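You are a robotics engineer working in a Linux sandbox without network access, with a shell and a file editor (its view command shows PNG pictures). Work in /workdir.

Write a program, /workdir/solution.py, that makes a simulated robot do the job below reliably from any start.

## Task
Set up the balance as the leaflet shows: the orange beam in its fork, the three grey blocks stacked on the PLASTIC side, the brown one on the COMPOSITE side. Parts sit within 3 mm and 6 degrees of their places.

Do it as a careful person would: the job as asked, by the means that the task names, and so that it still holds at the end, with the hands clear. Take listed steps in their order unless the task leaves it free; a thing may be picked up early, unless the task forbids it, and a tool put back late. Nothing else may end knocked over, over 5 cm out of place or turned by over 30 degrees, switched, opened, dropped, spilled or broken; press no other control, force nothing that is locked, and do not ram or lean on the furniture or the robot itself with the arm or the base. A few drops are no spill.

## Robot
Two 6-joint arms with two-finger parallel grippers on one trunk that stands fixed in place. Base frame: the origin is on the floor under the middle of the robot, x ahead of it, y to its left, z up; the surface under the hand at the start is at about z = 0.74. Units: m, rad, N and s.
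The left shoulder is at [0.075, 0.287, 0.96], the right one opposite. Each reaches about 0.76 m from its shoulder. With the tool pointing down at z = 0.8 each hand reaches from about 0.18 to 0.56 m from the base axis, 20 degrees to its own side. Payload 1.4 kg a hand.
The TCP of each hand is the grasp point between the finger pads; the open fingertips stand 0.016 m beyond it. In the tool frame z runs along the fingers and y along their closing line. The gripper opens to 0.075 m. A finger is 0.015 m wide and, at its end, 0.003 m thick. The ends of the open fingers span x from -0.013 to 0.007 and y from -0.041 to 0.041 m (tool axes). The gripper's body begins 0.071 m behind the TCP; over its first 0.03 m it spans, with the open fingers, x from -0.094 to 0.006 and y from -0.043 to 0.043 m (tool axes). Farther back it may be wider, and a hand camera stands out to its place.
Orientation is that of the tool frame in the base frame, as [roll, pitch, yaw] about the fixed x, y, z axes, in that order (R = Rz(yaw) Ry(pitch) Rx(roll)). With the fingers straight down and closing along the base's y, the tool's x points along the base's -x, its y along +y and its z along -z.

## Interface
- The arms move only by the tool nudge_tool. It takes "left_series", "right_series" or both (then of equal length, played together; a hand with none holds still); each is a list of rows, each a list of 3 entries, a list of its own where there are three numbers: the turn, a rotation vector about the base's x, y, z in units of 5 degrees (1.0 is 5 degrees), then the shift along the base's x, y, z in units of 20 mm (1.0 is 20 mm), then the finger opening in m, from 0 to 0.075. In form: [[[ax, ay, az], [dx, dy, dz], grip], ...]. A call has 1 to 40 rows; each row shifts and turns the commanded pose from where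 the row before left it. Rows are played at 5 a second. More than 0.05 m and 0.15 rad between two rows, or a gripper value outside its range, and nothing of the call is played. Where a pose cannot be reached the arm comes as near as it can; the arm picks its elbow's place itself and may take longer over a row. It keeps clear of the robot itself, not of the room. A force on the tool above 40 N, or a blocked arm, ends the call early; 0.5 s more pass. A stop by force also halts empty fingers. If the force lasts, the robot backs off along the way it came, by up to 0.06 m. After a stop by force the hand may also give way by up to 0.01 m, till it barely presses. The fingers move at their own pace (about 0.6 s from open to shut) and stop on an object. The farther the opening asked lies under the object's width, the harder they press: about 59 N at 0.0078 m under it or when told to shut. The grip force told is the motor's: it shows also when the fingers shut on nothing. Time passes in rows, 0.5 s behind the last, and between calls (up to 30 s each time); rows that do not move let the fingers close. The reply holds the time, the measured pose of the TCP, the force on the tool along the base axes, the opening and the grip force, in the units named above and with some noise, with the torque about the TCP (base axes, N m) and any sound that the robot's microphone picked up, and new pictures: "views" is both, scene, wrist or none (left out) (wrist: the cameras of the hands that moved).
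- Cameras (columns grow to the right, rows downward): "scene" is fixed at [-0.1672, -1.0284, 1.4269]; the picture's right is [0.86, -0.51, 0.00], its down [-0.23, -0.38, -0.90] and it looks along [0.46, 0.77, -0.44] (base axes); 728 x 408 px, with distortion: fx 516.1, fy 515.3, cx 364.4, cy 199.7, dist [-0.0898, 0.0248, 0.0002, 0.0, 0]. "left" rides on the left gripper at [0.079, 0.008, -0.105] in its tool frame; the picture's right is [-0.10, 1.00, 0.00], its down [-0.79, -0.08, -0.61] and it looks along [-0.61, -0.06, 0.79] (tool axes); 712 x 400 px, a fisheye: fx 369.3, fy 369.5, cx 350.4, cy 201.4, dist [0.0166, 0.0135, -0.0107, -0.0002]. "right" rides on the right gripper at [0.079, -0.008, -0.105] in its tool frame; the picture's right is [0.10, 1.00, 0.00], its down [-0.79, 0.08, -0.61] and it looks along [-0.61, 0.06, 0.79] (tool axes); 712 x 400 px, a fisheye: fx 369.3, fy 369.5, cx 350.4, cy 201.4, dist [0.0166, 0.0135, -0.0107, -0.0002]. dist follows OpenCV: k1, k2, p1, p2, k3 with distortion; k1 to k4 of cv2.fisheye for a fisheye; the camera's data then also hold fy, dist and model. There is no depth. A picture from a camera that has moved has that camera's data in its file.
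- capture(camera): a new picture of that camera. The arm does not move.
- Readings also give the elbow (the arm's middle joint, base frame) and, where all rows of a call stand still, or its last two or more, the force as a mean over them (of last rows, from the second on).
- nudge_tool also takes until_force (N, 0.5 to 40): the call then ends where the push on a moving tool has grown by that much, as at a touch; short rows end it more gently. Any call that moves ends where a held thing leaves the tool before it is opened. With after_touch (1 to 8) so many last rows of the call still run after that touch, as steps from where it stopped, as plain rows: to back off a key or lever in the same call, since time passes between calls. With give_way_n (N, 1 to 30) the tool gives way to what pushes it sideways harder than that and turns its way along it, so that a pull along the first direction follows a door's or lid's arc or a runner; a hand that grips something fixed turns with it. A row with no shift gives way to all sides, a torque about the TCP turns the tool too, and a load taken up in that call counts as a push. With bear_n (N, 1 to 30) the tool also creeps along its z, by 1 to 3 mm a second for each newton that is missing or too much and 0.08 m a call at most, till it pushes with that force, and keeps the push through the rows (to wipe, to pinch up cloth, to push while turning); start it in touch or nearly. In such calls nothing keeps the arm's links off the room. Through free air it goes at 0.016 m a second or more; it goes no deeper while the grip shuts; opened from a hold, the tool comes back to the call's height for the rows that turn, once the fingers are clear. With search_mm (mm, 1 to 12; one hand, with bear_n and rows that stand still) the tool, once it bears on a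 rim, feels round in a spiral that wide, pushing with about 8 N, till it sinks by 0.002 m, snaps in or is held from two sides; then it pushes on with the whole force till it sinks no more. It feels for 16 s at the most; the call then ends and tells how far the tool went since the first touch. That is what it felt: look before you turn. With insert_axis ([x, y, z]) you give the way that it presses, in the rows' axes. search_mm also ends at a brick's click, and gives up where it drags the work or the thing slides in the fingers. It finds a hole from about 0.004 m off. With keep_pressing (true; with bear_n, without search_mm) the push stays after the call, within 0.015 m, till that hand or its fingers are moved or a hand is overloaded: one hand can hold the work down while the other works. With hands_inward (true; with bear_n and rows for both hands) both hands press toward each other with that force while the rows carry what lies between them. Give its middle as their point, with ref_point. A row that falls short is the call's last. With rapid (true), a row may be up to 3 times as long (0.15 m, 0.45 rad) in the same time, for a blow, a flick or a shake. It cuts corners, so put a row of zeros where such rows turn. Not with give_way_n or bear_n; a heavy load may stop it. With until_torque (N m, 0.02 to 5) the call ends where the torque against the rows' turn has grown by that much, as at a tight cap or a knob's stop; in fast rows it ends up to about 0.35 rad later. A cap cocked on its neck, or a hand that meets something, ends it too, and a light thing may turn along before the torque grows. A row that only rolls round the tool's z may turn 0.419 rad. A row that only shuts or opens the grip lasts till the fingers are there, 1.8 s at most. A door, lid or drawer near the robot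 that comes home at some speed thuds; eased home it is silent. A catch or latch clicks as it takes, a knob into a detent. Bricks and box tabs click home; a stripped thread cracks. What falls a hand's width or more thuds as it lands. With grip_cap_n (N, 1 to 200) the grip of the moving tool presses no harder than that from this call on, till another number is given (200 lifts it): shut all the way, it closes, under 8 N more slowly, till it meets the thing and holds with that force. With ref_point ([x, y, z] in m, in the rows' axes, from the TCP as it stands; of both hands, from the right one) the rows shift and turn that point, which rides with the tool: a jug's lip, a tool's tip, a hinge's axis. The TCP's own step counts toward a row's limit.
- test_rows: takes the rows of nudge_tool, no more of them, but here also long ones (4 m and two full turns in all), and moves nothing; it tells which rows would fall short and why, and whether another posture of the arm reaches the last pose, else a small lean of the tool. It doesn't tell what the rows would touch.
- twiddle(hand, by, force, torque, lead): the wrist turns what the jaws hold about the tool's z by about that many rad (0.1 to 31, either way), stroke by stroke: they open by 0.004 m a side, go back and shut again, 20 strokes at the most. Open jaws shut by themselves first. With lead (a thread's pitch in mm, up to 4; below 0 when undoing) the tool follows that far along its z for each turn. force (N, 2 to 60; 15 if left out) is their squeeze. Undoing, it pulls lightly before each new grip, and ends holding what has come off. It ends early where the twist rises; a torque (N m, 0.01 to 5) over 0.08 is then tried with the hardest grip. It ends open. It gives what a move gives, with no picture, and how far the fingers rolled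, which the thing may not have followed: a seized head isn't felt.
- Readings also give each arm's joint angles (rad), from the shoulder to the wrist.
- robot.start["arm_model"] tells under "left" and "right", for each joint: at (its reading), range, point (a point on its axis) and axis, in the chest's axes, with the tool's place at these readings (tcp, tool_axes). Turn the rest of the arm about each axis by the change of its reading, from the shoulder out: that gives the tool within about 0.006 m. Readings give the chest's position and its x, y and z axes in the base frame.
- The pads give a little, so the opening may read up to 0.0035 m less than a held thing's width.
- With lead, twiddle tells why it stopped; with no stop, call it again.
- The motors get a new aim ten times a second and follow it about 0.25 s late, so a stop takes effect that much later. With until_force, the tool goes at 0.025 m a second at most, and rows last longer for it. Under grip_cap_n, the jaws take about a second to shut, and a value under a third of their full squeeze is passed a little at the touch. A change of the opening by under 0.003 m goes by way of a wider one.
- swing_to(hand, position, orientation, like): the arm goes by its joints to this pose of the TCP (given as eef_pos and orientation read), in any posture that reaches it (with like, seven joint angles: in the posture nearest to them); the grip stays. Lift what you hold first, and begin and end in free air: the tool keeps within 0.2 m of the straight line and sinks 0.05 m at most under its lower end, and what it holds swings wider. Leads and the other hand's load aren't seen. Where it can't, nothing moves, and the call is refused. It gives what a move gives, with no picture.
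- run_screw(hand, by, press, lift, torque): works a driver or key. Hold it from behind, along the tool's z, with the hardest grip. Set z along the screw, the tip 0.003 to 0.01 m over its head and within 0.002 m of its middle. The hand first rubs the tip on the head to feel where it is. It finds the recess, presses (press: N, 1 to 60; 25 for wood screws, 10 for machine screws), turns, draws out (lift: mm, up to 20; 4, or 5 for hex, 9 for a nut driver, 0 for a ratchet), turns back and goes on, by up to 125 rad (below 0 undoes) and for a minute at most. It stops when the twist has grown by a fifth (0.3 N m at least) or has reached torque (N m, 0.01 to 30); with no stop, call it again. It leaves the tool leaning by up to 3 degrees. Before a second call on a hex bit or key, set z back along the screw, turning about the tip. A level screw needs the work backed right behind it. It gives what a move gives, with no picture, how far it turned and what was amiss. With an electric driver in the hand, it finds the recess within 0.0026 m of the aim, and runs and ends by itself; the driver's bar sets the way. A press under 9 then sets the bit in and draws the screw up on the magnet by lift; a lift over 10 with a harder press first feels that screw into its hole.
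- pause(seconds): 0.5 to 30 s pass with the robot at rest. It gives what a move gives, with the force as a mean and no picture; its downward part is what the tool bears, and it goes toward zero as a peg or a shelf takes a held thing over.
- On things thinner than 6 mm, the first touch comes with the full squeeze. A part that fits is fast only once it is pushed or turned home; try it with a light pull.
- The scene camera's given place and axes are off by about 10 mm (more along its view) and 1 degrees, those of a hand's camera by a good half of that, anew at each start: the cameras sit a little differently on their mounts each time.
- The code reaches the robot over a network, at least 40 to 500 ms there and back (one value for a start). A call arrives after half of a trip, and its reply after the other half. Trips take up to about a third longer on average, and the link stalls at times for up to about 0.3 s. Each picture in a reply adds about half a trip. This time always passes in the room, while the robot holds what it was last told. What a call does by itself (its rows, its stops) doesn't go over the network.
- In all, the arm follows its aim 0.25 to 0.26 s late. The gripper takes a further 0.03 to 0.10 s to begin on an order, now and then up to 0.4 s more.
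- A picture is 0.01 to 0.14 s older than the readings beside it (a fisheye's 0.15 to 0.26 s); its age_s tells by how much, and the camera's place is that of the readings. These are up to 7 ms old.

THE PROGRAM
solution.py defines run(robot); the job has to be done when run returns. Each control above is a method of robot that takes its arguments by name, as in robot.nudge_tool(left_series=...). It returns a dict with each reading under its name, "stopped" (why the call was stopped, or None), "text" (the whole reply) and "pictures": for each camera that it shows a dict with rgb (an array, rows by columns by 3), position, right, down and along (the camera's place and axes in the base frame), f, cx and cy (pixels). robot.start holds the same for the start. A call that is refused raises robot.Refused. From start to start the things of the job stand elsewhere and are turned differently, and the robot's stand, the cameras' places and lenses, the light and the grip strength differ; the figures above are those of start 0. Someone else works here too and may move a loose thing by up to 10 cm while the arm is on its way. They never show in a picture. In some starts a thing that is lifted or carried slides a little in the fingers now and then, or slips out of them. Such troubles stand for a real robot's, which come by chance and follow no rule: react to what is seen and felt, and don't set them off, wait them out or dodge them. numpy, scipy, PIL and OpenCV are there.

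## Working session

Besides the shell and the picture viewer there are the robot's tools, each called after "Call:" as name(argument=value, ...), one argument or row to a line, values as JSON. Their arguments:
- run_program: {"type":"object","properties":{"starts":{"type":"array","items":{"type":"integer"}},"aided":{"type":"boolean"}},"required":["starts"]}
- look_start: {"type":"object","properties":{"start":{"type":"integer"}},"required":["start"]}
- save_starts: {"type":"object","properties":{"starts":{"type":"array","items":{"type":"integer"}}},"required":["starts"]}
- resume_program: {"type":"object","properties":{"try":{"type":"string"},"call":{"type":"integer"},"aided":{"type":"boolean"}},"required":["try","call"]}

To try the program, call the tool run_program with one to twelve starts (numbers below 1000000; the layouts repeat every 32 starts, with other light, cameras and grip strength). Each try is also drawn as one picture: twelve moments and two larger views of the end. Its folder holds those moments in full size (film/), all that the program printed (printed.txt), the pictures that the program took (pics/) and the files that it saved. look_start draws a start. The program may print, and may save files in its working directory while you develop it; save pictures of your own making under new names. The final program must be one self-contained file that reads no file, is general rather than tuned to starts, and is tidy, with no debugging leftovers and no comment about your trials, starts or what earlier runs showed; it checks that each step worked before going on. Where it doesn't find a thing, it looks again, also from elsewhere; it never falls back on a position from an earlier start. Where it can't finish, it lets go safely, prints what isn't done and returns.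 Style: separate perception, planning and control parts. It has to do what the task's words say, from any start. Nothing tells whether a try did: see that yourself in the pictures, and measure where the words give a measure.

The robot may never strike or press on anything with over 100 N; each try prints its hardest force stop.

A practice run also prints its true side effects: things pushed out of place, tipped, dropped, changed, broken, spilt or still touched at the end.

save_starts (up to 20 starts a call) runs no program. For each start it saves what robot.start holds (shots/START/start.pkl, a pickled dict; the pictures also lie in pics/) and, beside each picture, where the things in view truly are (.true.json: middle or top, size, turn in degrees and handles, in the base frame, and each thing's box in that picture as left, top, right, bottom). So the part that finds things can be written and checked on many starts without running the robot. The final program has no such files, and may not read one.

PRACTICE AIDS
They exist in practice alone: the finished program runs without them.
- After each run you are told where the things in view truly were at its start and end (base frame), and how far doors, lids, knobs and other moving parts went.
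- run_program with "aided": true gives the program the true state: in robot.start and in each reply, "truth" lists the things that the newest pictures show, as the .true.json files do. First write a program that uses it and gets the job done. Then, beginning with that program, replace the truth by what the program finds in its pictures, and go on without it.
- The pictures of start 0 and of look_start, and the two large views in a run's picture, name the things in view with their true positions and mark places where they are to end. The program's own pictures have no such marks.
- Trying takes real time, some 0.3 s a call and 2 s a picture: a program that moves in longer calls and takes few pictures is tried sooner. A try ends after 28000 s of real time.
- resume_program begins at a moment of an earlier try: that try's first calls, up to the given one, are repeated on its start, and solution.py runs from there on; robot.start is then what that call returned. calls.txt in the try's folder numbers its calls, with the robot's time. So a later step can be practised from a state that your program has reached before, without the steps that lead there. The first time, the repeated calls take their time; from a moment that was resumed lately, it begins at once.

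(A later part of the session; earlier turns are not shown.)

```bash
cd /workdir && cat src/e_* src/f_*
```

```text
# ======================================================================================================================
# Kinematics: where the joints put the tool, and where it truly is
# ======================================================================================================================

JOINTS = [0, 1, 3, 4, 5, 6]  # the entries of a reading that belong to real joints


class Arm:
    """The kinematics of one arm. Its methods take many postures or poses at once."""

    def __init__(self, start, side):
        model = start["arm_model"][side]
        chest = pose(start["chest position"], np.array(start["chest axes"]).T)
        self.rest, self.range = np.array(model["at"])[JOINTS], np.array(model["range"])[JOINTS]
        self.points = apply(chest, np.array(model["point"])[JOINTS])
        self.axes = unit(np.array(model["axis"])[JOINTS] @ chest[:3, :3].T)
        self.tool = chest @ pose(model["tcp"], Rotation.from_matrix(np.array(model["tool_axes"]).T).as_matrix())
        wrist = self.points[5] + self.axes[5] * (self.axes[5] @ (self.points[4] - self.points[5]))
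        self.wrist = apply(inverse(self.tool), wrist)[0]
        links = np.diff([*self.points[:4], wrist], axis=0)
        self.links = np.linalg.norm(np.cross(links, self.axes[1]), axis=1)
        self.links[0] = np.hypot(*links[0, :2])
        self.rest_angles = self._angles(self.tool[None])[0]
        nudged = self._angles(self.chain(self.rest + 0.01 * np.eye(6))[0])
        self.angles_per_joint = np.round(wrapped(nudged - self.rest_angles) / 0.01)

    def chain(self, joints):
        """The tool's poses, and the points and axes of the joints."""
        frames = np.tile(np.eye(4), (len(joints), 1, 1))
        points, axes = [], []
        for point, axis, angle in zip(self.points, self.axes, (joints - self.rest).T):
            points.append(frames[:, :3, :3] @ point + frames[:, :3, 3])
            axes.append(frames[:, :3, :3] @ axis)
            step = np.tile(np.eye(4), (len(joints), 1, 1))
            step[:, :3, :3] = Rotation.from_rotvec(np.outer(angle, axis)).as_matrix()
            step[:, :3, 3] = point - step[:, :3, :3] @ point
            frames = frames @ step
        return frames @ self.tool, np.stack(points, 1), np.stack(axes, 1)

    def _angles(self, tools):
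        """The arm's heading, the angles of its three links in their plane, and the tool's swing and roll."""
        wrist = tools[:, :3, :3] @ self.wrist + tools[:, :3, 3] - (*self.points[0, :2], self.points[1, 2])
        outward = unit(wrist * (1, 1, 0))
        across = np.cross((0, 0, 1), outward)
        fingers = tools[:, :3, 2]
        last = np.angle((fingers * outward).sum(1) + 1j * fingers[:, 2])
        shoulder, upper, fore, short = self.links
        span = (wrist * outward).sum(1) - shoulder + 1j * wrist[:, 2] - short * np.exp(1j * last)
        cosine = (upper ** 2 + np.abs(span) ** 2 - fore ** 2) / (2 * upper * np.abs(span))
        first = np.angle(span) + np.arccos(np.clip(cosine, -1, 1))
        second = np.angle(span - upper * np.exp(1j * first))
        swing = np.arcsin(np.clip((fingers * across).sum(1), -1, 1))
        roll = np.arctan2((tools[:, :3, 0] * across).sum(1), (tools[:, :3, 1] * across).sum(1))
        return np.c_[np.arctan2(outward[:, 1], outward[:, 0]), first, second - first, last - second, swing, roll]

    def solve(self, tools):
        """The joints for the poses; where one is too far away, the arm is stretched toward it."""
        return self.rest + wrapped(self._angles(np.asarray(tools)) - self.rest_angles) @ np.linalg.inv(self.angles_per_joint)

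    def room(self, joints):
        """How far (rad) each posture is from a joint's limit or a straight elbow; below zero it is out of reach."""
        bend = -(self.rest_angles + (joints - self.rest) @ self.angles_per_joint)[:, 2]
        return np.c_[joints - self.range[:, 0], self.range[:, 1] - joints, bend - 0.35].min(1)

    def load(self, joints):
        """The torque (N m) that the arm's own weight puts on each joint."""
        tools, points, axes = self.chain(joints)
        weights = ((1, points[:, 1:3].mean(1), 13), (2, points[:, 2:4].mean(1), 10), (3, points[:, 4], 4),
                   (5, apply(tools, np.array([[-0.04, 0, -0.1]]))[:, 0], 7))
        return sum((np.cross(centres[:, None] - points, (0, 0, -newtons)) * axes).sum(2) * (np.arange(6) <= last_joint)
                   for last_joint, centres, newtons in weights)


class Calibration:
    """What the pictures have taught about the difference between an arm's reading and its tool's true pose."""

    # The likely sizes of the errors: joint offsets, the joints' give under load, the tool's mounting, the arm's place.
    SIZES = np.r_[np.array([3, 2, 2, 2, 2, 2]) * DEG, 0, 0.003, 0.003, 0.01, 0.01, 0.01, twist(3, 1.5), 0.03, 0.03]
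    UNEXPLAINED = spread(1.5, 0.35)

    def __init__(self, arm):
        self.arm = arm
        self.errors, self.covariance = np.zeros(len(self.SIZES)), np.diag(self.SIZES ** 2)
        self.remainder = np.zeros(6)  # what the errors left unexplained in the last picture
        self.begun = False

    def _strayed(self, reading, errors):
        joints = self.arm.solve([reading])
        tools = self.arm.chain(joints + errors[:, :6] + errors[:, 6:12] * self.arm.load(joints))[0]
        return [shifted(stepped(tool, error[12:18]), (*error[18:], 0)) for tool, error in zip(tools, errors)]

    def tool(self, reading):
        return stepped(self._strayed(reading, self.errors[None])[0], self.remainder)

    def joints(self, tools):
        """The joint readings at which the tool truly has these poses."""
        mounting = stepped(stepped(np.eye(4), self.errors[12:18]), self.remainder)
        joints = self.arm.solve(pose((*-self.errors[18:], 0)) @ np.asarray(tools) @ inverse(mounting))
        return joints - self.errors[:6] - self.errors[6:12] * self.arm.load(joints)

    def readings(self, tools):
        return self.arm.chain(self.joints(tools))[0]

    def room(self, tools):
        return self.arm.room(self.joints(tools))

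    def _linearised(self, reading):
        tool, *nudged = self._strayed(reading, self.errors + 1e-5 * np.eye(len(self.errors) + 1, len(self.errors), -1))
        slopes = np.array([twist_between(tool, other) for other in nudged]).T / 1e-5
        return tool, slopes, slopes @ self.covariance @ slopes.T + self.UNEXPLAINED

    def prior(self, reading):
        tool, _, covariance = self._linearised(reading)
        return tool, covariance

    def learn(self, reading, seen, seen_covariance):
        """Takes in the tool's pose as a fit that began with the prior has found it."""
        tool, slopes, covariance = self._linearised(reading)
        gain = self.covariance @ slopes.T @ np.linalg.inv(covariance)
        self.errors = self.errors + gain @ twist_between(tool, seen)
        self.covariance = self.covariance - gain @ (covariance - seen_covariance) @ gain.T
        self.remainder = twist_between(self._strayed(reading, self.errors[None])[0], seen)
        self.begun = True


# ======================================================================================================================
# Perception: the state of the job, kept up to date from picture to picture
# ======================================================================================================================

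SHAPES = {"stand": STAND, "leaflet": LEAFLET, "beam": BEAM, "brown": BLOCK, "grey": BLOCK}
WANTED = {"stand": 1, "leaflet": 1, "beam": 1, "brown": 1, "grey": 3}
SURE, FAIR = 0.8, 0.6  # shares of matched edge points


def seat(tilt=0.0):
    """The beam's place in the stand's frame; a tilt (degrees) above zero lowers the COMPOSITE tray."""
    return stepped(np.eye(4), twist((0, 0, SEAT_HEIGHT), (0, tilt, 0)))


def tray_place(end, level=0):
    """A block's place in the beam's frame, on the tray at this end (1 or -1) with so many blocks under it."""
    return flat_pose(end * TRAY_ARM * MM, 0, (TRAY_FLOOR + BLOCK_SIZE[2] * (level + 0.5)) * MM, np.pi / 2)


def prior_of(thing, doubted=False):
    """Where the thing should be, given what bears it, and how far off it may well be; more so once it is doubted."""
    if thing.parent is None:
        return thing.shape.on_table(*thing.local[:2, 3], yaw_of(thing.local)), spread((6, 6, 0.1), (0.05, 0.05, 5))
    if thing.parent.shape is STAND:
        return seat(), spread((0.7, 2.5, 0.5), (0.5, 4, 1.9))
    if thing.parent.shape is BEAM:
        return thing.local, spread(4, 4) if doubted else spread(1.2, 1.2)
    return thing.local, carried_over(spread((5, 1, 5), (1.5, 6, 1.5)) if doubted else spread(0.7, 0.7), thing.local)


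def share_shown(view, thing, bodies):
    """The share of the thing that the picture should show, 0 if it is too far away to tell much."""
    if distance(view.camera.pose, thing.pose) > (0.6 if thing.shape is BLOCK else 0.85):
        return 0.0
    return view.unhidden(thing, thing.shape.points[::5], bodies).mean()


class Ground:
    """The rectangle of table that is known to be there: under the things found, and as far out as it was seen bare."""

    CELL, MIDDLE = 0.01, 150

    def __init__(self, frame):
        self.frame = frame
        self.bare = np.zeros((2 * self.MIDDLE, 2 * self.MIDDLE), bool)
        self.box = np.full((2, 2), self.MIDDLE)

    @property
    def bounds(self):
        """The low and the high corner, in the ground's frame."""
        return (self.box - self.MIDDLE) * self.CELL

    def _cells(self, points):
        return np.round(apply(inverse(self.frame), points)[:, :2] / self.CELL).astype(int) + self.MIDDLE

    def add_thing(self, thing):
        cells = np.vstack([self.box, self._cells(apply(thing.pose, thing.shape.corners))])
        self.box = np.array([cells.min(0), cells.max(0)])

    def add_bare(self, points):
        self.bare[tuple(self._cells(points).T)] = True
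        for axis, (end, way) in itertools.product((0, 1), enumerate((-1, 1))):
            strips = np.moveaxis(self.bare, axis, 0)[:, slice(*self.box[:, 1 - axis])].mean(1)
            while strips[self.box[end, axis] + way * np.arange(2, 7)].max() > 0.7:
                self.box[end, axis] += way

    def inset(self, points, widened_to=None):
        """How far the points lie inside the rectangle, which may be widened to reach one more point."""
        corners = self.bounds if widened_to is None else np.vstack([self.bounds, apply(inverse(self.frame), widened_to)[:, :2]])
        flat = apply(inverse(self.frame), points)[..., :2]
        return np.minimum(flat - corners.min(0), corners.max(0) - flat).min(-1)


class Scene:
    """The things found so far. Each one's parent is what bears it: the stand, the beam, a hand, or None for the table."""

    def __init__(self):
        self.things = []
        self.ground = None

    @property
    def present(self):
        return [thing for thing in self.things if not thing.lost]

    def named(self, name):
        return [thing for thing in self.present if thing.name == name]

    def one(self, name):
        return next(iter(self.named(name)), None)

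    def load_of(self, hand):
        return next((thing for thing in self.present if thing.parent is hand.tool), None)

    def missing(self):
        return [name for name, count in WANTED.items() if len(self.named(name)) < count]

    def lose(self, thing):
        """Notes that the thing, and what it bore, is no longer where it was."""
        for other in [other for other in self.things if thing in other.lineage]:
            other.attach(None)
            other.lost = True

    @staticmethod
    def set_down(thing, bearer):
        """Notes that the thing, which hangs just over its bearer (None for the table), is let go."""
        thing.attach(bearer)
        x, y, z = thing.local[:3, 3]
        if bearer is None:
            thing.local = thing.shape.on_table(x, y, yaw_of(thing.local))
        elif thing.shape is BEAM:
            thing.local = flat_pose(0, y, SEAT_HEIGHT * MM, wrapped(2 * yaw_of(thing.local)) / 2)
        else:
            level = max(0, round((z / MM - TRAY_FLOOR) / BLOCK_SIZE[2] - 0.5))
            thing.local = flat_pose(x, y, tray_place(1, level)[2, 3], yaw_of(thing.local))

    def observe(self, hand, surveying=False):
        """Takes a picture with this hand's camera; returns the things that it confirms."""
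        view = hand.picture()
        if not hand.calibration.begun and not self._find_stand(view, hand):
            return []
        seen = self._track(view, hand)
        stand = self.one("stand")
        if stand not in seen and share_shown(view, stand, self.present + [hand.tool]) > 0.6 and self._find_stand(view, hand):
            seen = self._track(view, hand)
        seen += self._discover(view, hand)
        if surveying:
            self.ground.add_bare(TopView(view, self.present + [hand.tool]).bare_table())
        return seen

    def _add(self, thing):
        """Takes in a thing that was found on the table, in place of a lost one of its kind."""
        lost = [other for other in self.things if other.lost and other.name == thing.name]
        if lost:
            self.things.remove(min(lost, key=lambda other: distance(other.pose, thing.pose)))
        self.things.append(thing)
        self.ground = self.ground or Ground(thing.pose)
        self.ground.add_thing(thing)

    def _find_stand(self, view, hand):
        """Searches for the stand, by which the hands' true poses are told."""
        for place in TopView(view, [hand.tool]).candidates(STAND, np.arange(0, 180, 10) * DEG, 1, 0.15):
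            found, known, unfitted, fits = Body(STAND, place, name="stand"), self.one("stand"), hand.tool.local, []
            for x, yaw in itertools.product((0, -25, 25), (0, 180)):
                found.local, hand.tool.local = stepped(place, twist((x, 0, 0), (0, 0, yaw))), unfitted
                priors = {hand.tool: hand.calibration.prior(hand.reading), found: (found.local, spread((12, 12, 0.1), (0.05, 0.05, 6)))}
                fits += [Fit(view, [found], [found, hand.tool], priors, 60) for _ in range(2)]
            fit = max(fits, key=lambda fit: fit.merit)
            set_poses(fit.poses)
            if fit.match[found] < SURE or fit.seen[found] < 350:
                hand.tool.local = unfitted
                return False
            if known is None:
                self._add(found)
            elif hand.calibration.begun and distance(known.pose, found.pose) > 0.02:
                known.local = found.local
            else:
                hand.tool.local = known.pose @ inverse(found.pose) @ hand.tool.local
            return True
        return False

    def _track(self, view, hand):
        """Refits the things in view and the hand's pose, and marks the loose things that are plainly gone."""
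        bodies = self.present + [hand.tool]
        before = {body: body.local for body in bodies}
        priors = {thing: prior_of(thing) for thing in self.present if thing.shape not in (STAND, LEAFLET)}
        priors[hand.tool] = hand.calibration.prior(hand.reading)
        targets = [thing for thing in self.present if thing.shape is not LEAFLET and share_shown(view, thing, bodies) > 0.15]

        def fit_together(guesses):
            free = {body: prior for body, prior in priors.items() if body in targets or body is hand.tool}
            return Fit(view, targets, bodies, free, guesses)

        matches = fit_together(100).match if targets else {}
        for thing in sorted(targets, key=lambda thing: len(thing.lineage)):
            if thing in priors and (matches[thing] < SURE or thing.parent is None):
                thing.local = before[thing]
                priors[thing] = prior_of(thing, doubted=True)
                matches[thing] = Fit(view, [thing], bodies, {thing: priors[thing]}, 200).match[thing]
            if matches[thing] < FAIR:
                thing.local = before[thing]
                targets.remove(thing)
                thing.lost = thing in priors and thing.parent is None and share_shown(view, thing, bodies) > 0.6
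        if all(hand.tool in thing.lineage for thing in targets):
            hand.tool.local = before[hand.tool]
            return targets
        covariance = fit_together(0).covariance[hand.tool]
        hand.calibration.learn(hand.reading, hand.tool.local, covariance)
        return targets

    def _discover(self, view, hand):
        """Searches the table for the things that are missing."""
        found = []
        for shape, yaws, count in ((LEAFLET, np.arange(-110, -69, 4), 6), (BEAM, np.arange(0, 180, 6), 2),
                                   (BLOCK, np.arange(0, 180, 6), 10)):
            names = [name for name in self.missing() if SHAPES[name] is shape]
            if not names:
                continue
            for place in TopView(view, self.present + [hand.tool]).candidates(shape, yaws * DEG, count):
                thing = Body(shape, place)
                bodies = self.present + [hand.tool, thing]
                fit = Fit(view, [thing], bodies, {thing: prior_of(thing)}, 40)
                thing.name = block_colour(view, thing, bodies) if shape is BLOCK else names[0]
                if (fit.match[thing] > SURE and share_shown(view, thing, bodies) > 0.55 and thing.name in self.missing()
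                        and all(other.shape.clearance(shape, inverse(other.pose) @ thing.pose) > -3 * MM
                                for other in self.present)):
                    self._add(thing)
                    found.append(thing)
        return found
```

```bash
cd /workdir && cat src/g_* src/h_*
```

```text
# ======================================================================================================================
# Planning: grasps, places to set things down, and ways between them
# ======================================================================================================================

# tool: the tool's pose in the thing's frame; back: the way out in that frame; opening: of the fingers on the way in.
Grasp = collections.namedtuple("Grasp", "tool back opening")
Pick = collections.namedtuple("Pick", "hand thing grasp turned")  # turned: the thing's frame for the grasp, in its own


def grasp_from_above(x, z, lean, opening):
    """Closes along the thing's y, with the fingertips at this x and z (mm)."""
    leaning = tool_pose((0, 0, 0), 0, lean * DEG)
    tool = shifted(leaning, np.array([x, 0, z]) * MM - leaning[:3, :3] @ FINGERTIP)
    return Grasp(tool, np.array([-15, 0, 42]) * MM, opening * MM)


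def grasp_from_beside(end, slant):
    """Closes on the top and the underside of the beam's crossbar, with the camera toward the pin."""
    level = np.array([(-end, 0, 0), (0, 0, end), (0, 1, 0)], float).T
    tool = pose(np.array([end * 40, -4, 0]) * MM, turn((0, 0, slant * DEG)) @ level)
    return Grasp(tool, -55 * MM * tool[:3, 2], 50 * MM)


def grasp_on_tray(end, lean):
    """Closes on the long walls of one of the beam's trays."""
    tool, back, opening = grasp_from_above(-33, -69.5, lean, 70)
    across = flat_pose(end * TRAY_ARM * MM, 0, 0, np.pi / 2)
    return Grasp(across @ tool, across[:3, :3] @ back, opening)


# In the order of preference. Only a block that is held near one end, by leaning fingers, gets past the beam's leg.
GRASPS = {
    BLOCK: [grasp_from_above(x, -1.5, lean, opening) for opening in (70, 57)
            for x, lean in ((-28, 35), (-8, 5), (-5, 20), (-28, 15), (0, 35))],
    BEAM: [grasp_from_above(-58, -9, lean, 44) for lean in (15, 30, 0)]
    + [grasp_from_beside(end, slant) for slant in (0, 15, -15) for end in (-1, 1)]
    + [grasp_from_above(x, -9, lean, 44) for x, lean in ((-70, 35), (-35, 30), (35, 20))]
    + [grasp_on_tray(end, 35) for end in (-1, 1)],
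}
WIDTHS = {BLOCK: BLOCK_SIZE, BEAM: (53, 10, 22)}  # between the fingers, as they close along x, y or z
SKEWS = {BLOCK: (0, 14, -14), BEAM: (0,)}  # degrees; a block turns into line as the fingers close
LIFT = {BLOCK: 0.025, BEAM: 0.035}         # how far a thing goes straight up from its place
HALF_TURN = np.diag([-1.0, -1.0, 1.0, 1.0])


def line(start, end, step=0.01):
    count = int(max(distance(start, end) / step, np.linalg.norm(turn_vector(inverse(start) @ end)) / (4 * step))) + 2
    return np.array([blend(start, end, share) for share in np.linspace(0, 1, count)])


def arc(hand, start, end, level, step=0.012):
    """Poses from start to end: round the shoulder with the load kept level, or else straight by the joints."""
    centre = np.r_[hand.arm.points[0, :2], 0]

    def polar(tool):
        x, y, z = tool[:3, 3] - centre
        bearing, heading = np.arctan2(y, x), np.arctan2(-tool[1, 0], -tool[0, 0])
        return np.r_[np.hypot(x, y), bearing, z, wrapped(heading - bearing), turn_vector(inverse(tool_pose((0, 0, 0), heading)) @ tool)]

    def cartesian(radius, bearing, z, heading, *tilt):
        return stepped(tool_pose(centre + (radius * np.cos(bearing), radius * np.sin(bearing), z), bearing + heading), (0, 0, 0, *tilt))

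    joints = hand.arm.solve([start, end])
    count = int(max(distance(start, end), np.abs(joints[1] - joints[0]).max() / 4) / step) + 2
    if level:
        return np.array([cartesian(*row) for row in np.linspace(polar(start), polar(end), count)])
    return hand.arm.chain(np.linspace(*joints, count))[0]


class Planner:
    WORK_ROOM, WAY_ROOM = 0.1, 0.02      # rad that the joints keep in hand
    WORK_GAP, WAY_GAP = 2 * MM, 22 * MM  # what the hand and its load keep clear by
    HIGH = 0.96                          # above this nothing stands round the table
    BEFORE_ROBOT = np.array([[0.15, 0, 0]])

    def __init__(self, scene, hands):
        self.scene, self.hands = scene, hands

    def gap(self, shape, poses, skip=None, table=True):
        """The least gap between the shape at these poses and the room, leaving out one thing and what that bears."""
        points = apply(poses, shape.corners).reshape(-1, 3)
        inside = np.maximum(self.scene.ground.inset(points, self.BEFORE_ROBOT), points[:, 2] - self.HIGH)
        gaps = [inside.min(), points[:, 2].min() - TABLE if table else 1.0]
        return min(gaps + [thing.shape.clearance(shape, inverse(thing.pose) @ poses)
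                           for thing in self.scene.present if skip not in thing.lineage])

    def hand_gap(self, hand, tools, opening, skip=None):
        """The least gap of the hand at these poses; it also keeps out of the other hand's parking place."""
        fingers = hand_shape(round(opening / MM))
        apart = (hand.sign * apply(tools, np.vstack([fingers.corners, WRIST.corners]))[..., 1]).min() + 0.26
        return min(apart, self.gap(fingers, tools, skip), self.gap(WRIST, tools, skip))

    @staticmethod
    def _work_tools(thing, grasp, places):
        """For each place, the tool's poses: at the grasp, backed out of it, and with the thing lifted."""
        tools = np.stack([places @ grasp.tool, places @ shifted(grasp.tool, grasp.back), places @ grasp.tool], -3)
        tools[..., 2, 2, 3] += LIFT[thing.shape]
        return tools

    def _room(self, hand, thing, grasp, places):
        tools = self._work_tools(thing, grasp, np.asarray(places))
        return hand.calibration.room(tools.reshape(-1, 4, 4)).reshape(-1, 3).min(1)

    def can_work(self, hand, thing, grasp, place, opening):
        """Whether the hand can take the thing from this place, or leave it there, with its fingers opened so far."""
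        if self._room(hand, thing, grasp, [place])[0] < self.WORK_ROOM:
            return False
        at, back, lifted = self._work_tools(thing, grasp, place)
        return self.hand_gap(hand, np.vstack([line(at, back), line(at, lifted)]), opening, thing) > self.WORK_GAP

    def final_place(self, hand, thing, grasp, goal):
        """The goal, either way round, as the hand can reach it with this grasp; else None."""
        opening = release_opening(thing, grasp.tool)
        return next((place for place in (goal, goal @ HALF_TURN)
                     if self.can_work(hand, thing, grasp, raised(place, 3 * MM), opening)), None)

    def _spots(self, thing):
        """Poses of the thing all over the table."""
        ground = self.scene.ground
        grid = np.stack(np.meshgrid(*(np.arange(*span, 0.02) for span in ground.bounds.T), [0]), -1).reshape(-1, 3)
        spots = np.tile([thing.shape.on_table(0, 0, yaw) for yaw in np.arange(0, 360, 10) * DEG], (len(grid), 1, 1, 1))
        spots[..., :2, 3] = apply(ground.frame, grid)[:, None, :2]
        spots = spots.reshape(-1, 4, 4)
        corners = np.array(list(itertools.product(*zip(thing.shape.low, thing.shape.high))))
        return spots[ground.inset(apply(spots, corners)).min(1) > 0.02]

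    def waiting_place(self, hand, thing, grasp, goal):
        """A place on the table where this grasp can leave the thing and from where some hand can take it to the goal."""
        spots = self._spots(thing)
        rooms = self._room(hand, thing, grasp, spots)
        spots, rooms = spots[rooms > self.WORK_ROOM], rooms[rooms > self.WORK_ROOM]
        finals = [(other, last) for other in self.hands for last in GRASPS[thing.shape]
                  if self.final_place(other, thing, last, goal) is not None]
        detours = np.linalg.norm(spots[:, :2, 3] - thing.pose[:2, 3], axis=1)
        options = [] if finals else [(min(room, 0.3) - detour, spot, None) for room, detour, spot in zip(rooms, detours, spots)]
        for (other, last), turned in itertools.product(finals[:4] if len(spots) else [], (np.eye(4), HALF_TURN)):
            both = np.minimum(rooms, self._room(other, thing, last, spots @ turned))
            options += [(min(both[k], 0.3) - 0.5 * detours[k], spots[k], (other, thing, last, spots[k] @ turned, last.opening))
                        for k in np.flatnonzero(both > self.WORK_ROOM + 0.05)]
        for _, spot, onward in sorted(options, key=lambda option: -option[0])[:4000]:
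            if (self.gap(thing.shape, spot[None], thing, table=False) > 0.018
                    and self.can_work(hand, thing, grasp, spot, grasp.opening) and (onward is None or self.can_work(*onward))):
                return spot
        return None

    def picks(self, thing, goal):
        """The ways to take the thing from where it is, best first."""
        for skew, grasp in itertools.product(SKEWS[thing.shape], GRASPS[thing.shape]):
            pivot = pose(grasp.tool[:3, 3])
            picks = [Pick(hand, thing, grasp, half @ pivot @ flat_pose(0, 0, 0, skew * DEG) @ inverse(pivot))
                     for hand in self.hands if hand.calibration.begun for half in (np.eye(4), HALF_TURN)]

            def ease(pick):
                here, *there = self._room(*pick[:3], [thing.pose @ pick.turned, goal, goal @ HALF_TURN])
                return min(here, max(there)) + 0.1 * here

            yield from (pick for pick in sorted(picks, key=ease, reverse=True)
                        if self.can_work(*pick[:3], thing.pose @ pick.turned, grasp.opening))

    def choose_pick(self, things, goal, goal_is_free):
        """A way to take one of the things straight to the goal, or else to a place from where it can go on."""
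        picks = [pick for thing in things for pick in self.picks(thing, goal)]
        direct = (pick for pick in picks if goal_is_free and self.final_place(*pick[:3], goal) is not None)
        relayed = (pick for pick in picks if self.waiting_place(*pick[:3], goal) is not None)
        return next(itertools.chain(direct, relayed), None)

    def vantage(self, hand, point, swing=0, away=0.16):
        """A free pose from which the camera shows the point as steeply as the arm can, swung so many degrees round it."""
        x, y, _ = point - hand.arm.points[0]
        tools = [stepped(tool_pose(point, np.arctan2(y, x) + swing * DEG, lean * DEG), (0.02, 0, -away - more, 0, 0, 0))
                 for more in (0, 0.05) for lean in (0, 8, 16, 24, 32, 40)]
        return next((tool for tool, room in zip(tools, hand.calibration.room(tools))
                     if room > self.WORK_ROOM and self.hand_gap(hand, tool[None], FULL_OPENING) > self.WAY_GAP), None)

    def _way_gap(self, hand, tools, opening):
        load = self.scene.load_of(hand)
        gap = self.hand_gap(hand, tools, opening, load)
        if load is None:
            return gap
        carried = tools @ load.local
        return min(gap, self.gap(load.shape, carried, load), self.scene.ground.inset(carried[:, :3, 3]).min())

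    def _above(self, hand, tool, height, retreat, inward):
        """The pose brought up to the height and drawn back, by at least so far and as far as its reach needs."""
        way = hand.arm.points[0] - tool[:3, 3] if inward else tool[:3, 0] * abs(tool[2, 2]) - tool[:3, 2]
        lifted = raised(tool, max(0.0, height - tool[2, 3]))
        poses = [shifted(lifted, unit(way * (1, 1, 0)) * (retreat + more)) for more in (0, 0.03, 0.06, 0.1, 0.15)]
        return next((p for p, room in zip(poses, hand.calibration.room(poses)) if room > 0.06), tool)

    def route(self, hand, goal, opening, hover=0.0):
        """Three stretches of poses (up, across, down) on a low, free way to the goal, at least `hover` over it; else None."""
        start = hand.tool.pose
        ends = np.array([start, goal])
        end_gaps = [min(self.WAY_GAP, self._way_gap(hand, end[None], opening) - 1 * MM) for end in ends]
        room = min(self.WAY_ROOM, hand.calibration.room(ends).min() - 0.01)
        ways = itertools.product((0, 0.015, 0.03, 0.05, 0.08, 0.12, 0.17, 0.22), (0, 0.04, 0.08, 0.13, 0.18), *[(True, False)] * 2)
        for rise, retreat, inward, level in sorted(ways, key=lambda way: way[0] + 0.7 * way[1] + 0.08 * (not way[3])):
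            height = ends[:, 2, 3].min() + rise
            first = self._above(hand, start, height, retreat, inward)
            last = self._above(hand, goal, max(height, goal[2, 3] + hover), retreat, inward)
            up, across, down = line(start, first), arc(hand, first, last, level), line(last, goal)
            if (hand.calibration.room(np.vstack([up, across, down])).min() > room
                    and all(self._way_gap(hand, tools, opening) > gap
                            for tools, gap in zip((up, down, across), end_gaps + [self.WAY_GAP]))):
                return up, across, down
        return None


def grasp_of(thing):
    """The grasp in which the thing is now held."""
    tool = inverse(thing.local)
    return min(GRASPS[thing.shape], key=lambda grasp: np.abs(grasp.tool - tool).sum())._replace(tool=tool)


def held_width(thing, tool):
    """How thick the thing is between the fingers of a tool at this pose in its frame."""
    return WIDTHS[thing.shape][np.abs(tool[:3, 1]).argmax()] * MM


def release_opening(thing, tool):
    return held_width(thing, tool) + (10 if thing.shape is BLOCK else 20) * MM


def tipped(place, inset, height):
    """A block's pose over its place in a tray, with its far, outer corner lowest, so far in from its own place and so high (mm)."""
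    outward = np.sign(place[0, 1] * place[0, 3])
    corner = pose(BLOCK_SIZE * (0.5, 0.5 * outward, -0.5) * MM)
    return stepped(place @ corner, twist((-inset, -inset * outward, height), (-FULL_TILT * outward, 4.5, 0))) @ inverse(corner)


# ======================================================================================================================
# Control: one hand
# ======================================================================================================================

class Setback(Exception):
    """A step has not gone as planned; the job goes on from a new look at how things stand."""


def camera_pose(picture):
    axes = np.array([picture["right"], picture["down"], picture["along"]]).T
    return pose(picture["position"], Rotation.from_matrix(axes).as_matrix())


def paced(poses, pace):
    """One pose a row along the stretch, eased at both ends, and at most `pace` (m) apart."""
    lengths = [np.hypot(distance(a, b), 0.2 * np.linalg.norm(turn_vector(inverse(a) @ b))) for a, b in zip(poses, poses[1:])]
    marks = np.r_[0, np.cumsum(lengths)]
    count = int(marks[-1] / pace + 2 * min(1, marks[-1] / pace)) + 1
    speeds = np.minimum(np.minimum(np.arange(count) + 1, count - np.arange(count)), 3)
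    places = np.interp(marks[-1] * np.cumsum(speeds) / speeds.sum(), marks, np.arange(len(poses)))
    return [blend(poses[k], poses[k + 1], place - k) for place in places for k in [min(int(place), len(poses) - 2)]]


class Drive:
    """The soft joints of an arm. A joint only moves once its aim leads it by more than its friction and its play."""

    PLAY = np.array([2.7, 0, 0, 0, 1.5, 1.0]) * 1e-3       # rad to either side, between a motor and its link
    FRICTION = np.array([4.2, 0, 8.2, 4.8, 6.5, 6]) * 1e-3  # rad to either side, between an aim and its motor
    FRICTION_PER_LOAD = np.array([0, 1.75, 0, 0, 0, 0]) * 1e-3
    GIVE = np.array([0, 18, 18, 160, 160, 160]) * 1e-3      # rad for each N m of what the hand carries
    CLEAR_STEP = 3e-3                                       # rad; a smaller step is not driven in full

    def __init__(self, arm, reading):
        self.arm = arm
        self.motors = self.links = self.aim = arm.solve([reading])[0]
        self.bias = np.zeros(6)  # the lead at which a joint is in the middle between its two ways
        self.weight, self.centre = 0.0, np.zeros(3)  # of what is carried, in N and in the tool's frame

    def sag(self, joints):
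        tools, points, axes = self.arm.chain(joints)
        return self.GIVE * (np.cross(apply(tools, self.centre[None]) - points, (0, 0, -self.weight)) * axes).sum(2)

    def _leads(self, joints):
        return self.bias - self.sag(joints)

    def _widths(self, joints):
        return self.PLAY + self.FRICTION + self.FRICTION_PER_LOAD * np.abs(self.arm.load(joints))

    def aims(self, path):
        """The aims that take the links along a path of joint angles, and the way in which each moves at its end."""
        leads, widths = self._leads(path), self._widths(path)
        ways, aims = 0.5 * np.clip((self.aim - self.links - leads[0]) / widths[0], -1, 1), []
        for joints, step, width in zip(path + leads, np.diff(path, axis=0, prepend=[self.links]), widths):
            ways = np.clip(ways + step / self.CLEAR_STEP, -1, 1)
            aims.append(joints + ways * width)
        return np.array(aims), ways

    def update(self, aim, reading, ways):
        """Takes in where the motors have got to."""
        before, self.aim, self.motors = self.links, *self.arm.solve([aim, reading])
        self.links = np.clip(self.links, self.motors - self.PLAY, self.motors + self.PLAY)
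        width, lead = self._widths(self.links[None])[0], self.aim - self.links - self._leads(self.links[None])[0]
        slid = (np.abs(ways) == 1) & (np.abs(self.links - before) > self.CLEAR_STEP)
        self.bias += 0.7 * (lead - np.where(slid, ways * width, np.clip(lead, -width, width)))


class Hand:
    """Moves one arm and takes its pictures. `tool` is where the hand truly is, `aim` what the arm was last told."""

    ROWS = 40  # the most that a call takes

    def __init__(self, robot, side):
        self.robot, self.side, self.sign = robot, side, 1 if side == "left" else -1
        self.arm = Arm(robot.start, side)
        self.calibration = Calibration(self.arm)
        self.tool = Body(None, np.eye(4), name="hand")
        self.grip = FULL_OPENING
        self.aim = self._pose_in(robot.start)
        self.drive = Drive(self.arm, self.aim)
        self._read(robot.start, np.zeros(6))
        self.mount = inverse(self.aim) @ camera_pose(robot.start["pictures"][side])
        self.camera = Body(None, self.mount, self.tool)

    def aloft(self, x=0.29, y=0.39):
        """A pose high over the table, so far out to the arm's own side; as given, it is where the hand is parked."""
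        return self.calibration.tool(tool_pose((x, y * self.sign, 1.0)))

    def _pose_in(self, reply):
        return pose(reply[self.side + "_eef_pos"], Rotation.from_euler("xyz", reply[self.side + "_orientation"]).as_matrix())

    def _read(self, reply, ways):
        self.drive.update(self.aim, self._pose_in(reply), ways)
        self.reading = self.arm.chain(self.drive.links[None])[0][0]
        self.width = reply[self.side + "_width"]
        self.tool.shape, self.tool.local = hand_shape(round(self.width / MM)), self.calibration.tool(self.reading)

    def _play(self, aims, ways=np.zeros(6)):
        """Sends the arm through these commanded poses, one a row."""
        rows = []
        for aim in aims:
            for part in paced([self.aim, aim], 0.012) if distance(self.aim, aim) > 0.045 else [aim]:
                change = np.r_[turn_vector(part @ inverse(self.aim)) / (5 * DEG), (part - self.aim)[:3, 3] / (20 * MM)]
                rows.append([change[:3].tolist(), change[3:].tolist(), float(self.grip)])
                self.aim = part
        for first in range(0, len(rows), self.ROWS):
            reply = self.robot.nudge_tool(**{self.side + "_series": rows[first:first + self.ROWS]}, views="none")
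            if reply["stopped"]:
                self.aim = self._pose_in(reply)
                self._read(reply, np.zeros(6))
                raise Setback(f"the {self.side} arm was stopped ({reply['stopped']})")
        self._read(reply, ways)

    def picture(self):
        return View(self.robot.capture(camera=self.side)["pictures"][self.side], self.camera)

    def find_mount(self):
        """Finds how the camera sits on the hand, from where it shows the open fingers."""
        Fit(self.picture(), [self.tool], [self.tool], {self.camera: (self.mount, spread((3.5, 3.5, 6), 0.35))}, 200)

    def shut(self):
        self.grip = 0.0
        self._play([self.aim])

    def bear(self, thing):
        """Allows for the thing's weight from the next move on."""
        self.drive.weight, self.drive.centre = WEIGHTS[thing.name], apply(thing.local, CENTRES[thing.shape])[0]

    def let_go(self, opening):
        """Opens the fingers, and at once takes back what the arm was lifting, so that it does not spring up."""
        joints = self.drive.aim + self.drive.sag(self.drive.links[None])
        self.grip, self.drive.weight = opening, 0.0
        self._play(self.arm.chain(joints)[0][[0, 0]])

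    def wait(self, rows=3):
        self._play([self.aim] * rows)

    def follow(self, stretches, pace):
        """Moves the tool along these stretches of true poses, easing through the corners between them."""
        tools = [self.tool.pose]
        for stretch in stretches:
            tools += paced([tools[-1], *stretch[1:]], pace)
        joints = self.calibration.joints(tools)
        aims, ways = self.drive.aims(self.drive.links + joints[1:] - joints[0])
        self._play(self.arm.chain(aims[[*range(len(aims)), -1]])[0], ways)

    def move(self, body, goals, pace=6 * MM):
        """Takes the body, which is the tool or the thing in it, through these poses on straight lines."""
        tools = [self.tool.pose] + [goal @ inverse(body.pose) @ self.tool.pose for goal in goals]
        self.follow([line(start, end) for start, end in zip(tools, tools[1:])], pace)

    def settle(self, body, goal, tolerance, tries=4):
        """Brings the body to the goal by the arm's readings; slight turns are let be."""
        for _ in range(tries):
            error = twist_between(goal, body.pose)
            if (np.abs(error) < tolerance).all():
                break
            self.move(body, [stepped(goal, error * (np.abs(error) < 0.4 * tolerance) * (0, 0, 0, 1, 1, 1))])
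```

```bash
cd /workdir && cat src/i_* dev/hook.py; cat dev/L.sh dev/ed.py
```

```text
# ======================================================================================================================
# Control: the job
# ======================================================================================================================

Step = collections.namedtuple("Step", "name bearer place words")
STEPS = [Step("beam", "stand", seat(), "the beam in its fork"),
         Step("brown", "beam", tray_place(1), "the brown block on the COMPOSITE tray")]
STEPS += [Step("grey", "beam", tray_place(-1, level), f"grey block {level + 1} on the PLASTIC tray") for level in range(3)]

IN_PLACE = {BLOCK: twist(2.3, (2.5, 2.5, 3.5)), BEAM: twist(2.3, (3, 5.5, 3))}
ROUGHLY = twist(3, 2.5)


def misfit(thing, step):
    """The twist from the step's place to the thing, whichever way round it lies."""
    return min((twist_between(step.place, thing.local @ half) for half in (np.eye(4), HALF_TURN)), key=lambda t: abs(t[5]))


def fulfils(thing, step):
    return (thing.name == step.name and thing.parent is not None and thing.parent.name == step.bearer
            and (np.abs(misfit(thing, step)) < IN_PLACE[thing.shape]).all())


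def within(body, goal, tolerance):
    return (np.abs(twist_between(goal, body.pose)) < tolerance).all()


class Job:
    MOST_TURNS = 60

    def __init__(self, robot):
        self.robot = robot
        self.hands = [Hand(robot, "left"), Hand(robot, "right")]
        self.scene = Scene()
        self.planner = Planner(self.scene, self.hands)
        self.placed = []  # the things that were seen in their places, in the order of the steps

    # Moving and looking

    def travel(self, hand, goal, opening=None, hover=None):
        """Brings the hand to the goal, or with `hover` to a pose at least so far over it; the other hand makes way."""
        for other in self.hands:
            if other is not hand:
                self.park(other)
        self.go(hand, goal, opening, hover)

    def go(self, hand, goal, opening=None, hover=None):
        route = self.planner.route(hand, goal, max(opening or 0.0, hand.width), hover or 0.0)
        if route is None:
            raise Setback(f"there is no free way for the {hand.side} hand")
        route = route if hover is None else route[:2]
        if opening is not None:
            hand.follow(route[:1], 0.022)
            hand.grip, route = opening, route[1:]
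        hand.follow(route, 0.014 if self.scene.load_of(hand) else 0.022)

    def park(self, hand):
        if distance(hand.tool.pose, hand.aloft()) > 0.05:
            self.go(hand, hand.aloft())

    def look(self, hand, *things):
        """Takes a picture, or two, that must show these things."""
        for _ in range(2):
            seen = self.scene.observe(hand)
            unseen = [thing for thing in things if thing not in seen]
            if not unseen:
                return
        raise Setback(f"the {hand.side} camera does not show the {unseen[0].name} where it should be")

    def align(self, hand, body, goal, tolerance, watched, tries=3):
        """Moves and looks till the picture shows the body at the goal, which is a function; says whether it does."""
        for _ in range(tries):
            hand.settle(body, goal(), 0.8 * tolerance, 3)
            self.look(hand, *watched)
            if within(body, goal(), tolerance):
                return True
        return False

    def views_of(self, point, hands):
        """Takes one of the hands to one vantage of the point after another, and yields each hand with what it sees."""
        for swing, hand in itertools.product((0, 30, -30), hands):
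            tool = self.planner.vantage(hand, point, swing)
            if tool is not None:
                self.travel(hand, tool)
                yield hand, self.scene.observe(hand, surveying=True)

    def nearer_first(self, point):
        return sorted(self.hands, key=lambda hand: np.linalg.norm(point - hand.arm.points[0]))

    # Finding the things and checking the work

    def begin(self):
        for hand in self.hands:
            hand.follow([arc(hand, hand.tool.pose, hand.aloft(), False)], 0.022)
            hand.find_mount()
        self.survey(0.31, (0.39, 0.25, 0.1))

    def survey(self, x, ys):
        for hand in self.hands:
            hand.grip = 3 * MM
            for y in ys:
                hand.move(hand.tool, [hand.aloft(x, y)], 0.022)
                self.scene.observe(hand, surveying=True)
            hand.move(hand.tool, [hand.aloft()], 0.022)

    def search(self):
        """Looks for the missing things: where they were last, then all over the table."""
        for thing in [thing for thing in self.scene.things if thing.lost]:
            point = np.r_[thing.pose[:2, 3], TABLE]
            for _ in self.views_of(point, self.nearer_first(point)):
                if thing not in self.scene.things:
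                    break
        if self.scene.missing():
            for hand in self.hands:
                self.park(hand)
            self.survey(0.33, (0.5, 0.32, 0.17, 0.03))

    def inspect(self, hand):
        """Looks at the balance from above, and notes which steps are done."""
        point = raised(self.scene.one("stand").pose, 0.045)[:3, 3]
        for _, seen in self.views_of(point, sorted(self.hands, key=lambda other: other is not hand)):
            unseen = [thing for thing in self.on_balance() if thing not in seen and thing not in self.placed[1:]]
            if not unseen:
                break
        for thing in unseen:
            self.scene.lose(thing)
        self.placed = []
        for step in STEPS:
            thing = next((thing for thing in self.on_balance() if fulfils(thing, step)), None)
            if thing is None:
                break
            self.placed.append(thing)

    def on_balance(self):
        return [thing for thing in self.scene.present if self.scene.one("stand") in thing.lineage[1:]]

    def in_the_way(self):
        """The blocks on the balance that are not in their places."""
        return [thing for thing in self.on_balance() if thing.shape is BLOCK and thing not in self.placed]

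    def goal_of(self, step):
        return self.scene.one(step.bearer).pose @ step.place

    # Taking

    def fetch(self, step):
        """Takes a thing for the step, or first one that is in the way."""
        goal, strays = self.goal_of(step), self.in_the_way()
        things = [thing for thing in self.scene.named(step.name) if thing not in self.placed]
        if strays:
            things = [max(strays, key=lambda thing: (thing.name == "grey", thing.pose[2, 3]))]
        pick = self.planner.choose_pick(sorted(things, key=lambda thing: distance(thing.pose, goal)), goal,
                                        things[0].name == step.name and len(strays) < 2)
        if pick is None:
            raise Setback(f"no hand can take the {things[0].name}")
        hand, thing, grasp, turned = pick
        planned_at = thing.pose

        def tool(backed):
            if not within(thing, planned_at, twist(12, 8)):
                raise Setback(f"the {thing.name} has been moved")
            return thing.pose @ turned @ shifted(grasp.tool, backed * grasp.back)

        self.travel(hand, tool(1), grasp.opening, hover=0.05)
        self.scene.observe(hand)
        if thing.lost:
            raise Setback(f"the {thing.name} has been moved")
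        self.align(hand, hand.tool, lambda: tool(1), ROUGHLY, [thing])
        self.align(hand, hand.tool, lambda: tool(0), twist(2, 2), [thing])
        self.take(hand, thing, grasp, turned)

    def take(self, hand, thing, grasp, turned):
        hand.shut()
        if not -4.5 * MM < hand.width - held_width(thing, grasp.tool) < 2 * MM:
            hand.let_go(grasp.opening)
            raise Setback(f"the fingers did not close on the {thing.name}")
        miss = twist_between(thing.pose @ turned @ grasp.tool, hand.tool.pose)
        thing.parent, thing.local = hand.tool, inverse(stepped(grasp.tool, miss * (1, 0, 1, 0, 1, 0)))
        hand.bear(thing)
        hand.settle(hand.tool, raised(hand.tool.pose, LIFT[thing.shape]), twist(5, 3), 3)
        self.look(hand, thing)

    # Setting down

    def deliver(self, hand, step):
        """Brings the thing in the hand to the step's place if it can, or else to the table."""
        thing, goal, bearer = self.scene.load_of(hand), self.goal_of(step), self.scene.one(step.bearer)
        grasp = grasp_of(thing)
        place = self.planner.final_place(hand, thing, grasp, goal) if thing.name == step.name and not self.in_the_way() else None
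        if place is None:
            place, bearer = self.planner.waiting_place(hand, thing, grasp, goal), None
        if place is None:
            raise Setback(f"there is no place for the {thing.name}")
        local, watched = (inverse(bearer.pose) @ place, [thing, bearer]) if bearer else (place, [thing])

        def bring(height, tolerance, tries):
            return self.align(hand, thing, lambda: (bearer.pose if bearer else np.eye(4)) @ raised(local, height * MM),
                              tolerance, watched, tries)

        self.travel(hand, raised(place @ grasp.tool, LIFT[thing.shape]), hover=0.0)
        self.look(hand, thing)
        bring(LIFT[thing.shape] / MM, ROUGHLY, 3)
        if bearer is None:
            there = bring(2, twist((5, 5, 2), (1.5, 1.5, 3)), 4)
        elif thing.shape is BEAM:
            there = (bring(27, twist((2.5, 1.6, 3), 1.5), 4) and bring(9, twist((1.6, 1.4, 2.5), 1.2), 4)
                     and bring(1.5, twist((1.2, 1.0, 1.5), (1, 1.5, 0.6)), 5))
        elif local[2, 3] < TRAY_RIM * MM + 0.01:
            there = self.put_in_tray(hand, thing, bearer, local)
        else:
            there = bring(7, twist((1.5, 1.5, 2), 1.5), 4) and bring(1.8, twist((1.1, 1.1, 1.5), 1.2), 5)
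        if not there:
            hand.settle(hand.tool, raised(hand.tool.pose, LIFT[thing.shape]), twist(5, 3), 3)
            raise Setback(f"the {thing.name} would not go to its place")
        self.release(hand, thing, bearer, grasp)

    def put_in_tray(self, hand, block, beam, place):
        """Dips the block's far, outer corner into the tray, slides it home and levels it. The tray goes down with it."""
        rim = TRAY_RIM - TRAY_FLOOR
        if not self.align(hand, block, lambda: beam.pose @ tipped(place, 2.3, rim + 4), twist((1.3, 1.3, 2), (1.2, 1.2, 0.8)),
                          [block, beam], 5):
            return False
        hand.move(block, [beam.pose @ tipped(place, 2.3, 1.5)], 3 * MM)
        hand.settle(block, beam.pose @ tipped(place, 2.3, 1.5), twist((2, 2, 1.5), 2), 1)
        hand.move(block, [beam.pose @ tipped(place, -0.5, 1.5)], 3 * MM)
        self.look(hand, block, beam)
        final = self.scene.one("stand").pose @ seat(FULL_TILT) @ raised(place, 0.5 * MM)
        for _ in range(3):
            hand.move(block, [final], 3 * MM)
            self.look(hand, block, beam)
            if within(block, beam.pose @ place, twist((1.8, 1.8, 3), 2)):
                return True
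        return False

    def release(self, hand, thing, bearer, grasp):
        way_out = thing.pose[:3, :3] @ grasp.back
        self.scene.set_down(thing, bearer)
        hand.let_go(release_opening(thing, grasp.tool))
        hand.settle(hand.tool, shifted(hand.tool.pose, way_out), twist(6, 3), 2)
        self.scene.observe(hand)
        if bearer:
            self.inspect(hand)

    # The whole

    def advance(self):
        step = STEPS[len(self.placed)]
        holding = next((hand for hand in self.hands if self.scene.load_of(hand)), None)
        if holding:
            self.deliver(holding, step)
        elif set(self.scene.missing()) - {"leaflet"}:
            self.search()
        else:
            self.fetch(step)

    def recover(self):
        """Finds out what the hands still hold."""
        for hand in self.hands:
            load = self.scene.load_of(hand)
            if load:
                hand.wait()
                if hand.width < held_width(load, inverse(load.local)) - 5 * MM:
                    self.scene.lose(load)
                    hand.drive.weight = 0.0

    def work(self):
        self.begin()
        for _ in range(self.MOST_TURNS):
            if len(self.placed) == len(STEPS):
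                break
            try:
                self.advance()
            except Setback as setback:
                print(f"Setback: {setback}.")
                self.recover()
        for hand in self.hands:
            self.park(hand)
        for step in STEPS[len(self.placed):]:
            print(f"Not done: {step.words}.")


def run(robot):
    Job(robot).work()


# ---------------------------------------------------------------- DEV HOOK
import pickle, traceback, time
np.set_printoptions(precision=1, suppress=True, linewidth=250)
DEV = dict(log=open("log.txt", "w"), n=0, obs=[], truth=None, t=0.0, job=None, calls=[])
def _md(t): return np.r_[t[:3] * 1e3, np.degrees(t[3:])]
def _log(*a): print(f"{DEV['n']:4d} {DEV['t']:6.1f}", *a, file=DEV["log"], flush=True)
_print = print
def print(*a, **k):
    if "file" not in k:
        _log("PRINT", *a); DEV["setbacks"] = DEV.get("setbacks", 0) + 1
        if DEV["setbacks"] > 8: raise RuntimeError("too many setbacks")
    _print(*a, **k)
class _Robot:
    def __init__(s, robot): s.robot = robot; s.start = robot.start; s.Refused = robot.Refused
    def __getattr__(s, name):
        def call(**k):
            r = getattr(s.robot, name)(**k); DEV["n"] += 1; DEV["t"] = r.get("time_s", DEV["t"])
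            if name == "capture": DEV["truth"] = r.pop("truth", None); DEV["pic"] = {a: b for a, b in r["pictures"][k["camera"]].items() if a != "rgb"}
            else:
                DEV["calls"].append((DEV["n"], k, {a: b for a, b in r.items() if a not in ("pictures", "truth")}))
                extra = [l for l in r["text"].split("\n") if not l.startswith(("left_", "right_", "time_s", "chest")) and "joints allow" not in l]
                if r["stopped"] or extra: _log("  REPLY", r["stopped"], extra)
            return r
        return call
def _state(job):
    things = job.scene.things; tools = [h.tool for h in job.hands]
    return dict(things=[(t.name, t.local.copy(), None if t.parent is None else (tools + things).index(t.parent) if t.parent in tools + things else None, t.lost) for t in things],
                hands=[dict(tool=h.tool.local.copy(), width=h.width, cam=h.camera.local.copy(), mount=h.mount, reading=h.reading, aim=h.aim, grip=h.grip,
                            cal=(h.calibration.errors.copy(), h.calibration.covariance.copy(), h.calibration.remainder.copy(), h.calibration.begun)) for h in job.hands],
                ground=None if job.scene.ground is None else (job.scene.ground.frame, job.scene.ground.box.copy()))
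_MATCH = {}
_fit = Fit.__init__
def _fit_logged(s, *a, **k):
    _fit(s, *a, **k); _MATCH.update({b: (s.match[b], s.seen[b]) for b in s.match})
Fit.__init__ = _fit_logged
_observe = Scene.observe
def _observe_logged(s, hand, *a, **k):
    job = DEV["job"]; before = _state(job); pred = hand.tool.local; t0 = time.process_time(); _MATCH.clear()
    seen = _observe(s, hand, *a, **k)
    DEV["obs"].append(dict(n=DEV["n"], side=hand.side, before=before, after=_state(job), truth=DEV["truth"], pic=DEV["pic"], seen=[s.things.index(t) for t in seen if t in s.things]))
    _log(f"  look {hand.side[0]}", _md(twist_between(pred, hand.tool.local)), " ".join(f"{t.name[:2]}{'' if t in seen else '?'}{'LOST' if t.lost else ''}:{_MATCH[t][0]:.2f}/{_MATCH[t][1]}" for t in s.things if t in _MATCH), f"{time.process_time() - t0:.1f}s", _rel(job, hand, seen))
    return seen
def _rel(job, hand, seen):
    beam, load, out = job.scene.one("beam"), job.scene.load_of(hand), ""
    if beam in seen and beam.parent and beam.parent.name == "stand":
        out += f"| beam {_md(twist_between(seat(), beam.local))}"
        if load in seen and len(job.placed) < 5:
            t = Body(load.shape, inverse(beam.pose) @ load.pose); m = misfit(t, STEPS[len(job.placed)])
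            if np.abs(m[:3]).max() < 0.04: out += f" load {_md(m)}"
    if load in seen: out += f" inhand {_md(twist_between(min(GRASPS[load.shape], key=lambda g: np.abs(g.tool - inverse(load.local)).sum()).tool, inverse(load.local)))}"
    return out
Scene.observe = _observe_logged
def _trace(cls, name, after=None):
    f = getattr(cls, name, None)
    if f is None: return
    def g(s, *a, **k):
        if after is None: _log(name, *[getattr(x, "words", None) or getattr(x, "side", None) or getattr(x, "name", "") for x in a])
        t0 = time.process_time(); r = f(s, *a, **k)
        if after: _log(name, after(s, r, *a, **k), f"{time.process_time() - t0:.1f}s")
        return r
    setattr(cls, name, g)
for _n in ("fetch", "deliver", "take", "recover", "survey", "release", "search", "put_in_tray"): _trace(Job, _n)
def _misfits(job): return " ".join(f"{t.name[:2]}{min((_md(misfit(t, st)) for st in STEPS if st.name == t.name), key=lambda m: np.abs(m[:3]).sum())}" for t in job.on_balance() if t.parent.name in ("stand", "beam"))
_trace(Job, "inspect", lambda s, r, *a, **k: f"{len(s.placed)} placed {_misfits(s)}")
_trace(Job, "align", lambda s, r, hand, body, goal, *a, **k: f"{r} {_md(twist_between(goal(), body.pose))}")
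_trace(Hand, "move", lambda s, r, body, goals, *a, **k: f"      {_md(twist_between(goals[-1], body.pose))} aim-read {(s.aim - s.reading)[:3, 3] * 1e3}")
for _n in ("shut", "let_go"): _trace(Hand, _n, lambda s, r, *a: f"{s.width * 1e3:.1f}")
_trace(Planner, "choose_pick", lambda s, r, *a, **k: r and f"{r.hand.side} {r.thing.name} at {r.thing.pose[:3, 3] * 1e3} grasp {[g is r.grasp for g in GRASPS[r.thing.shape]].index(True)} turned {np.degrees(yaw_of(r.turned)):.0f}")
_trace(Planner, "waiting_place", lambda s, r, *a, **k: None if r is None else f"{r[:3, 3] * 1e3} {np.degrees(yaw_of(r)):.0f}")
_trace(Planner, "route", lambda s, r, *a, **k: r and f"{r[0][0][:3, 3] * 1e3} {r[1][0][:3, 3] * 1e3} {r[1][-1][:3, 3] * 1e3} -> {a[1][:3, 3] * 1e3}")
_init = Job.__init__
def _init_logged(s, robot): _init(s, robot); DEV["job"] = s
Job.__init__ = _init_logged
_run = run
def run(robot):
    try: _run(_Robot(robot))
    except Exception:
        _log(traceback.format_exc()); _print(traceback.format_exc()[-400:])
    job = DEV["job"]
    _log("END", len(job.placed), _misfits(job))
    _print("calls", DEV["n"], "time", DEV["t"], "placed", len(job.placed))
    pickle.dump(dict(obs=DEV["obs"], calls=DEV["calls"], start={k: v for k, v in robot.start.items()}), open("dev.pkl", "wb"))
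#!/bin/bash
# L.sh RUN lo hi [grep-v pattern]
awk -v lo=$2 -v hi=$3 '$1+0>=lo && $1+0<=hi' /workdir/runs/$1/log.txt | grep -Ev "${4:-ZZZ}" | sed -E 's/^ *([0-9]+) +[0-9.]+ /\1 /; s/ +/ /g; s/\[ /[/g; s/ [0-9.]+s( |$)/ /; s/ aim-read.*//' | cut -c1-230
def sub(f,a,b,n=1):
    import glob
    f=glob.glob(f'/workdir/src/{f}_*.py')[0] if len(f)==1 else f
    s=open(f).read(); assert s.count(a)>=1,(f,a); open(f,'w').write(s.replace(a,b,n))
```

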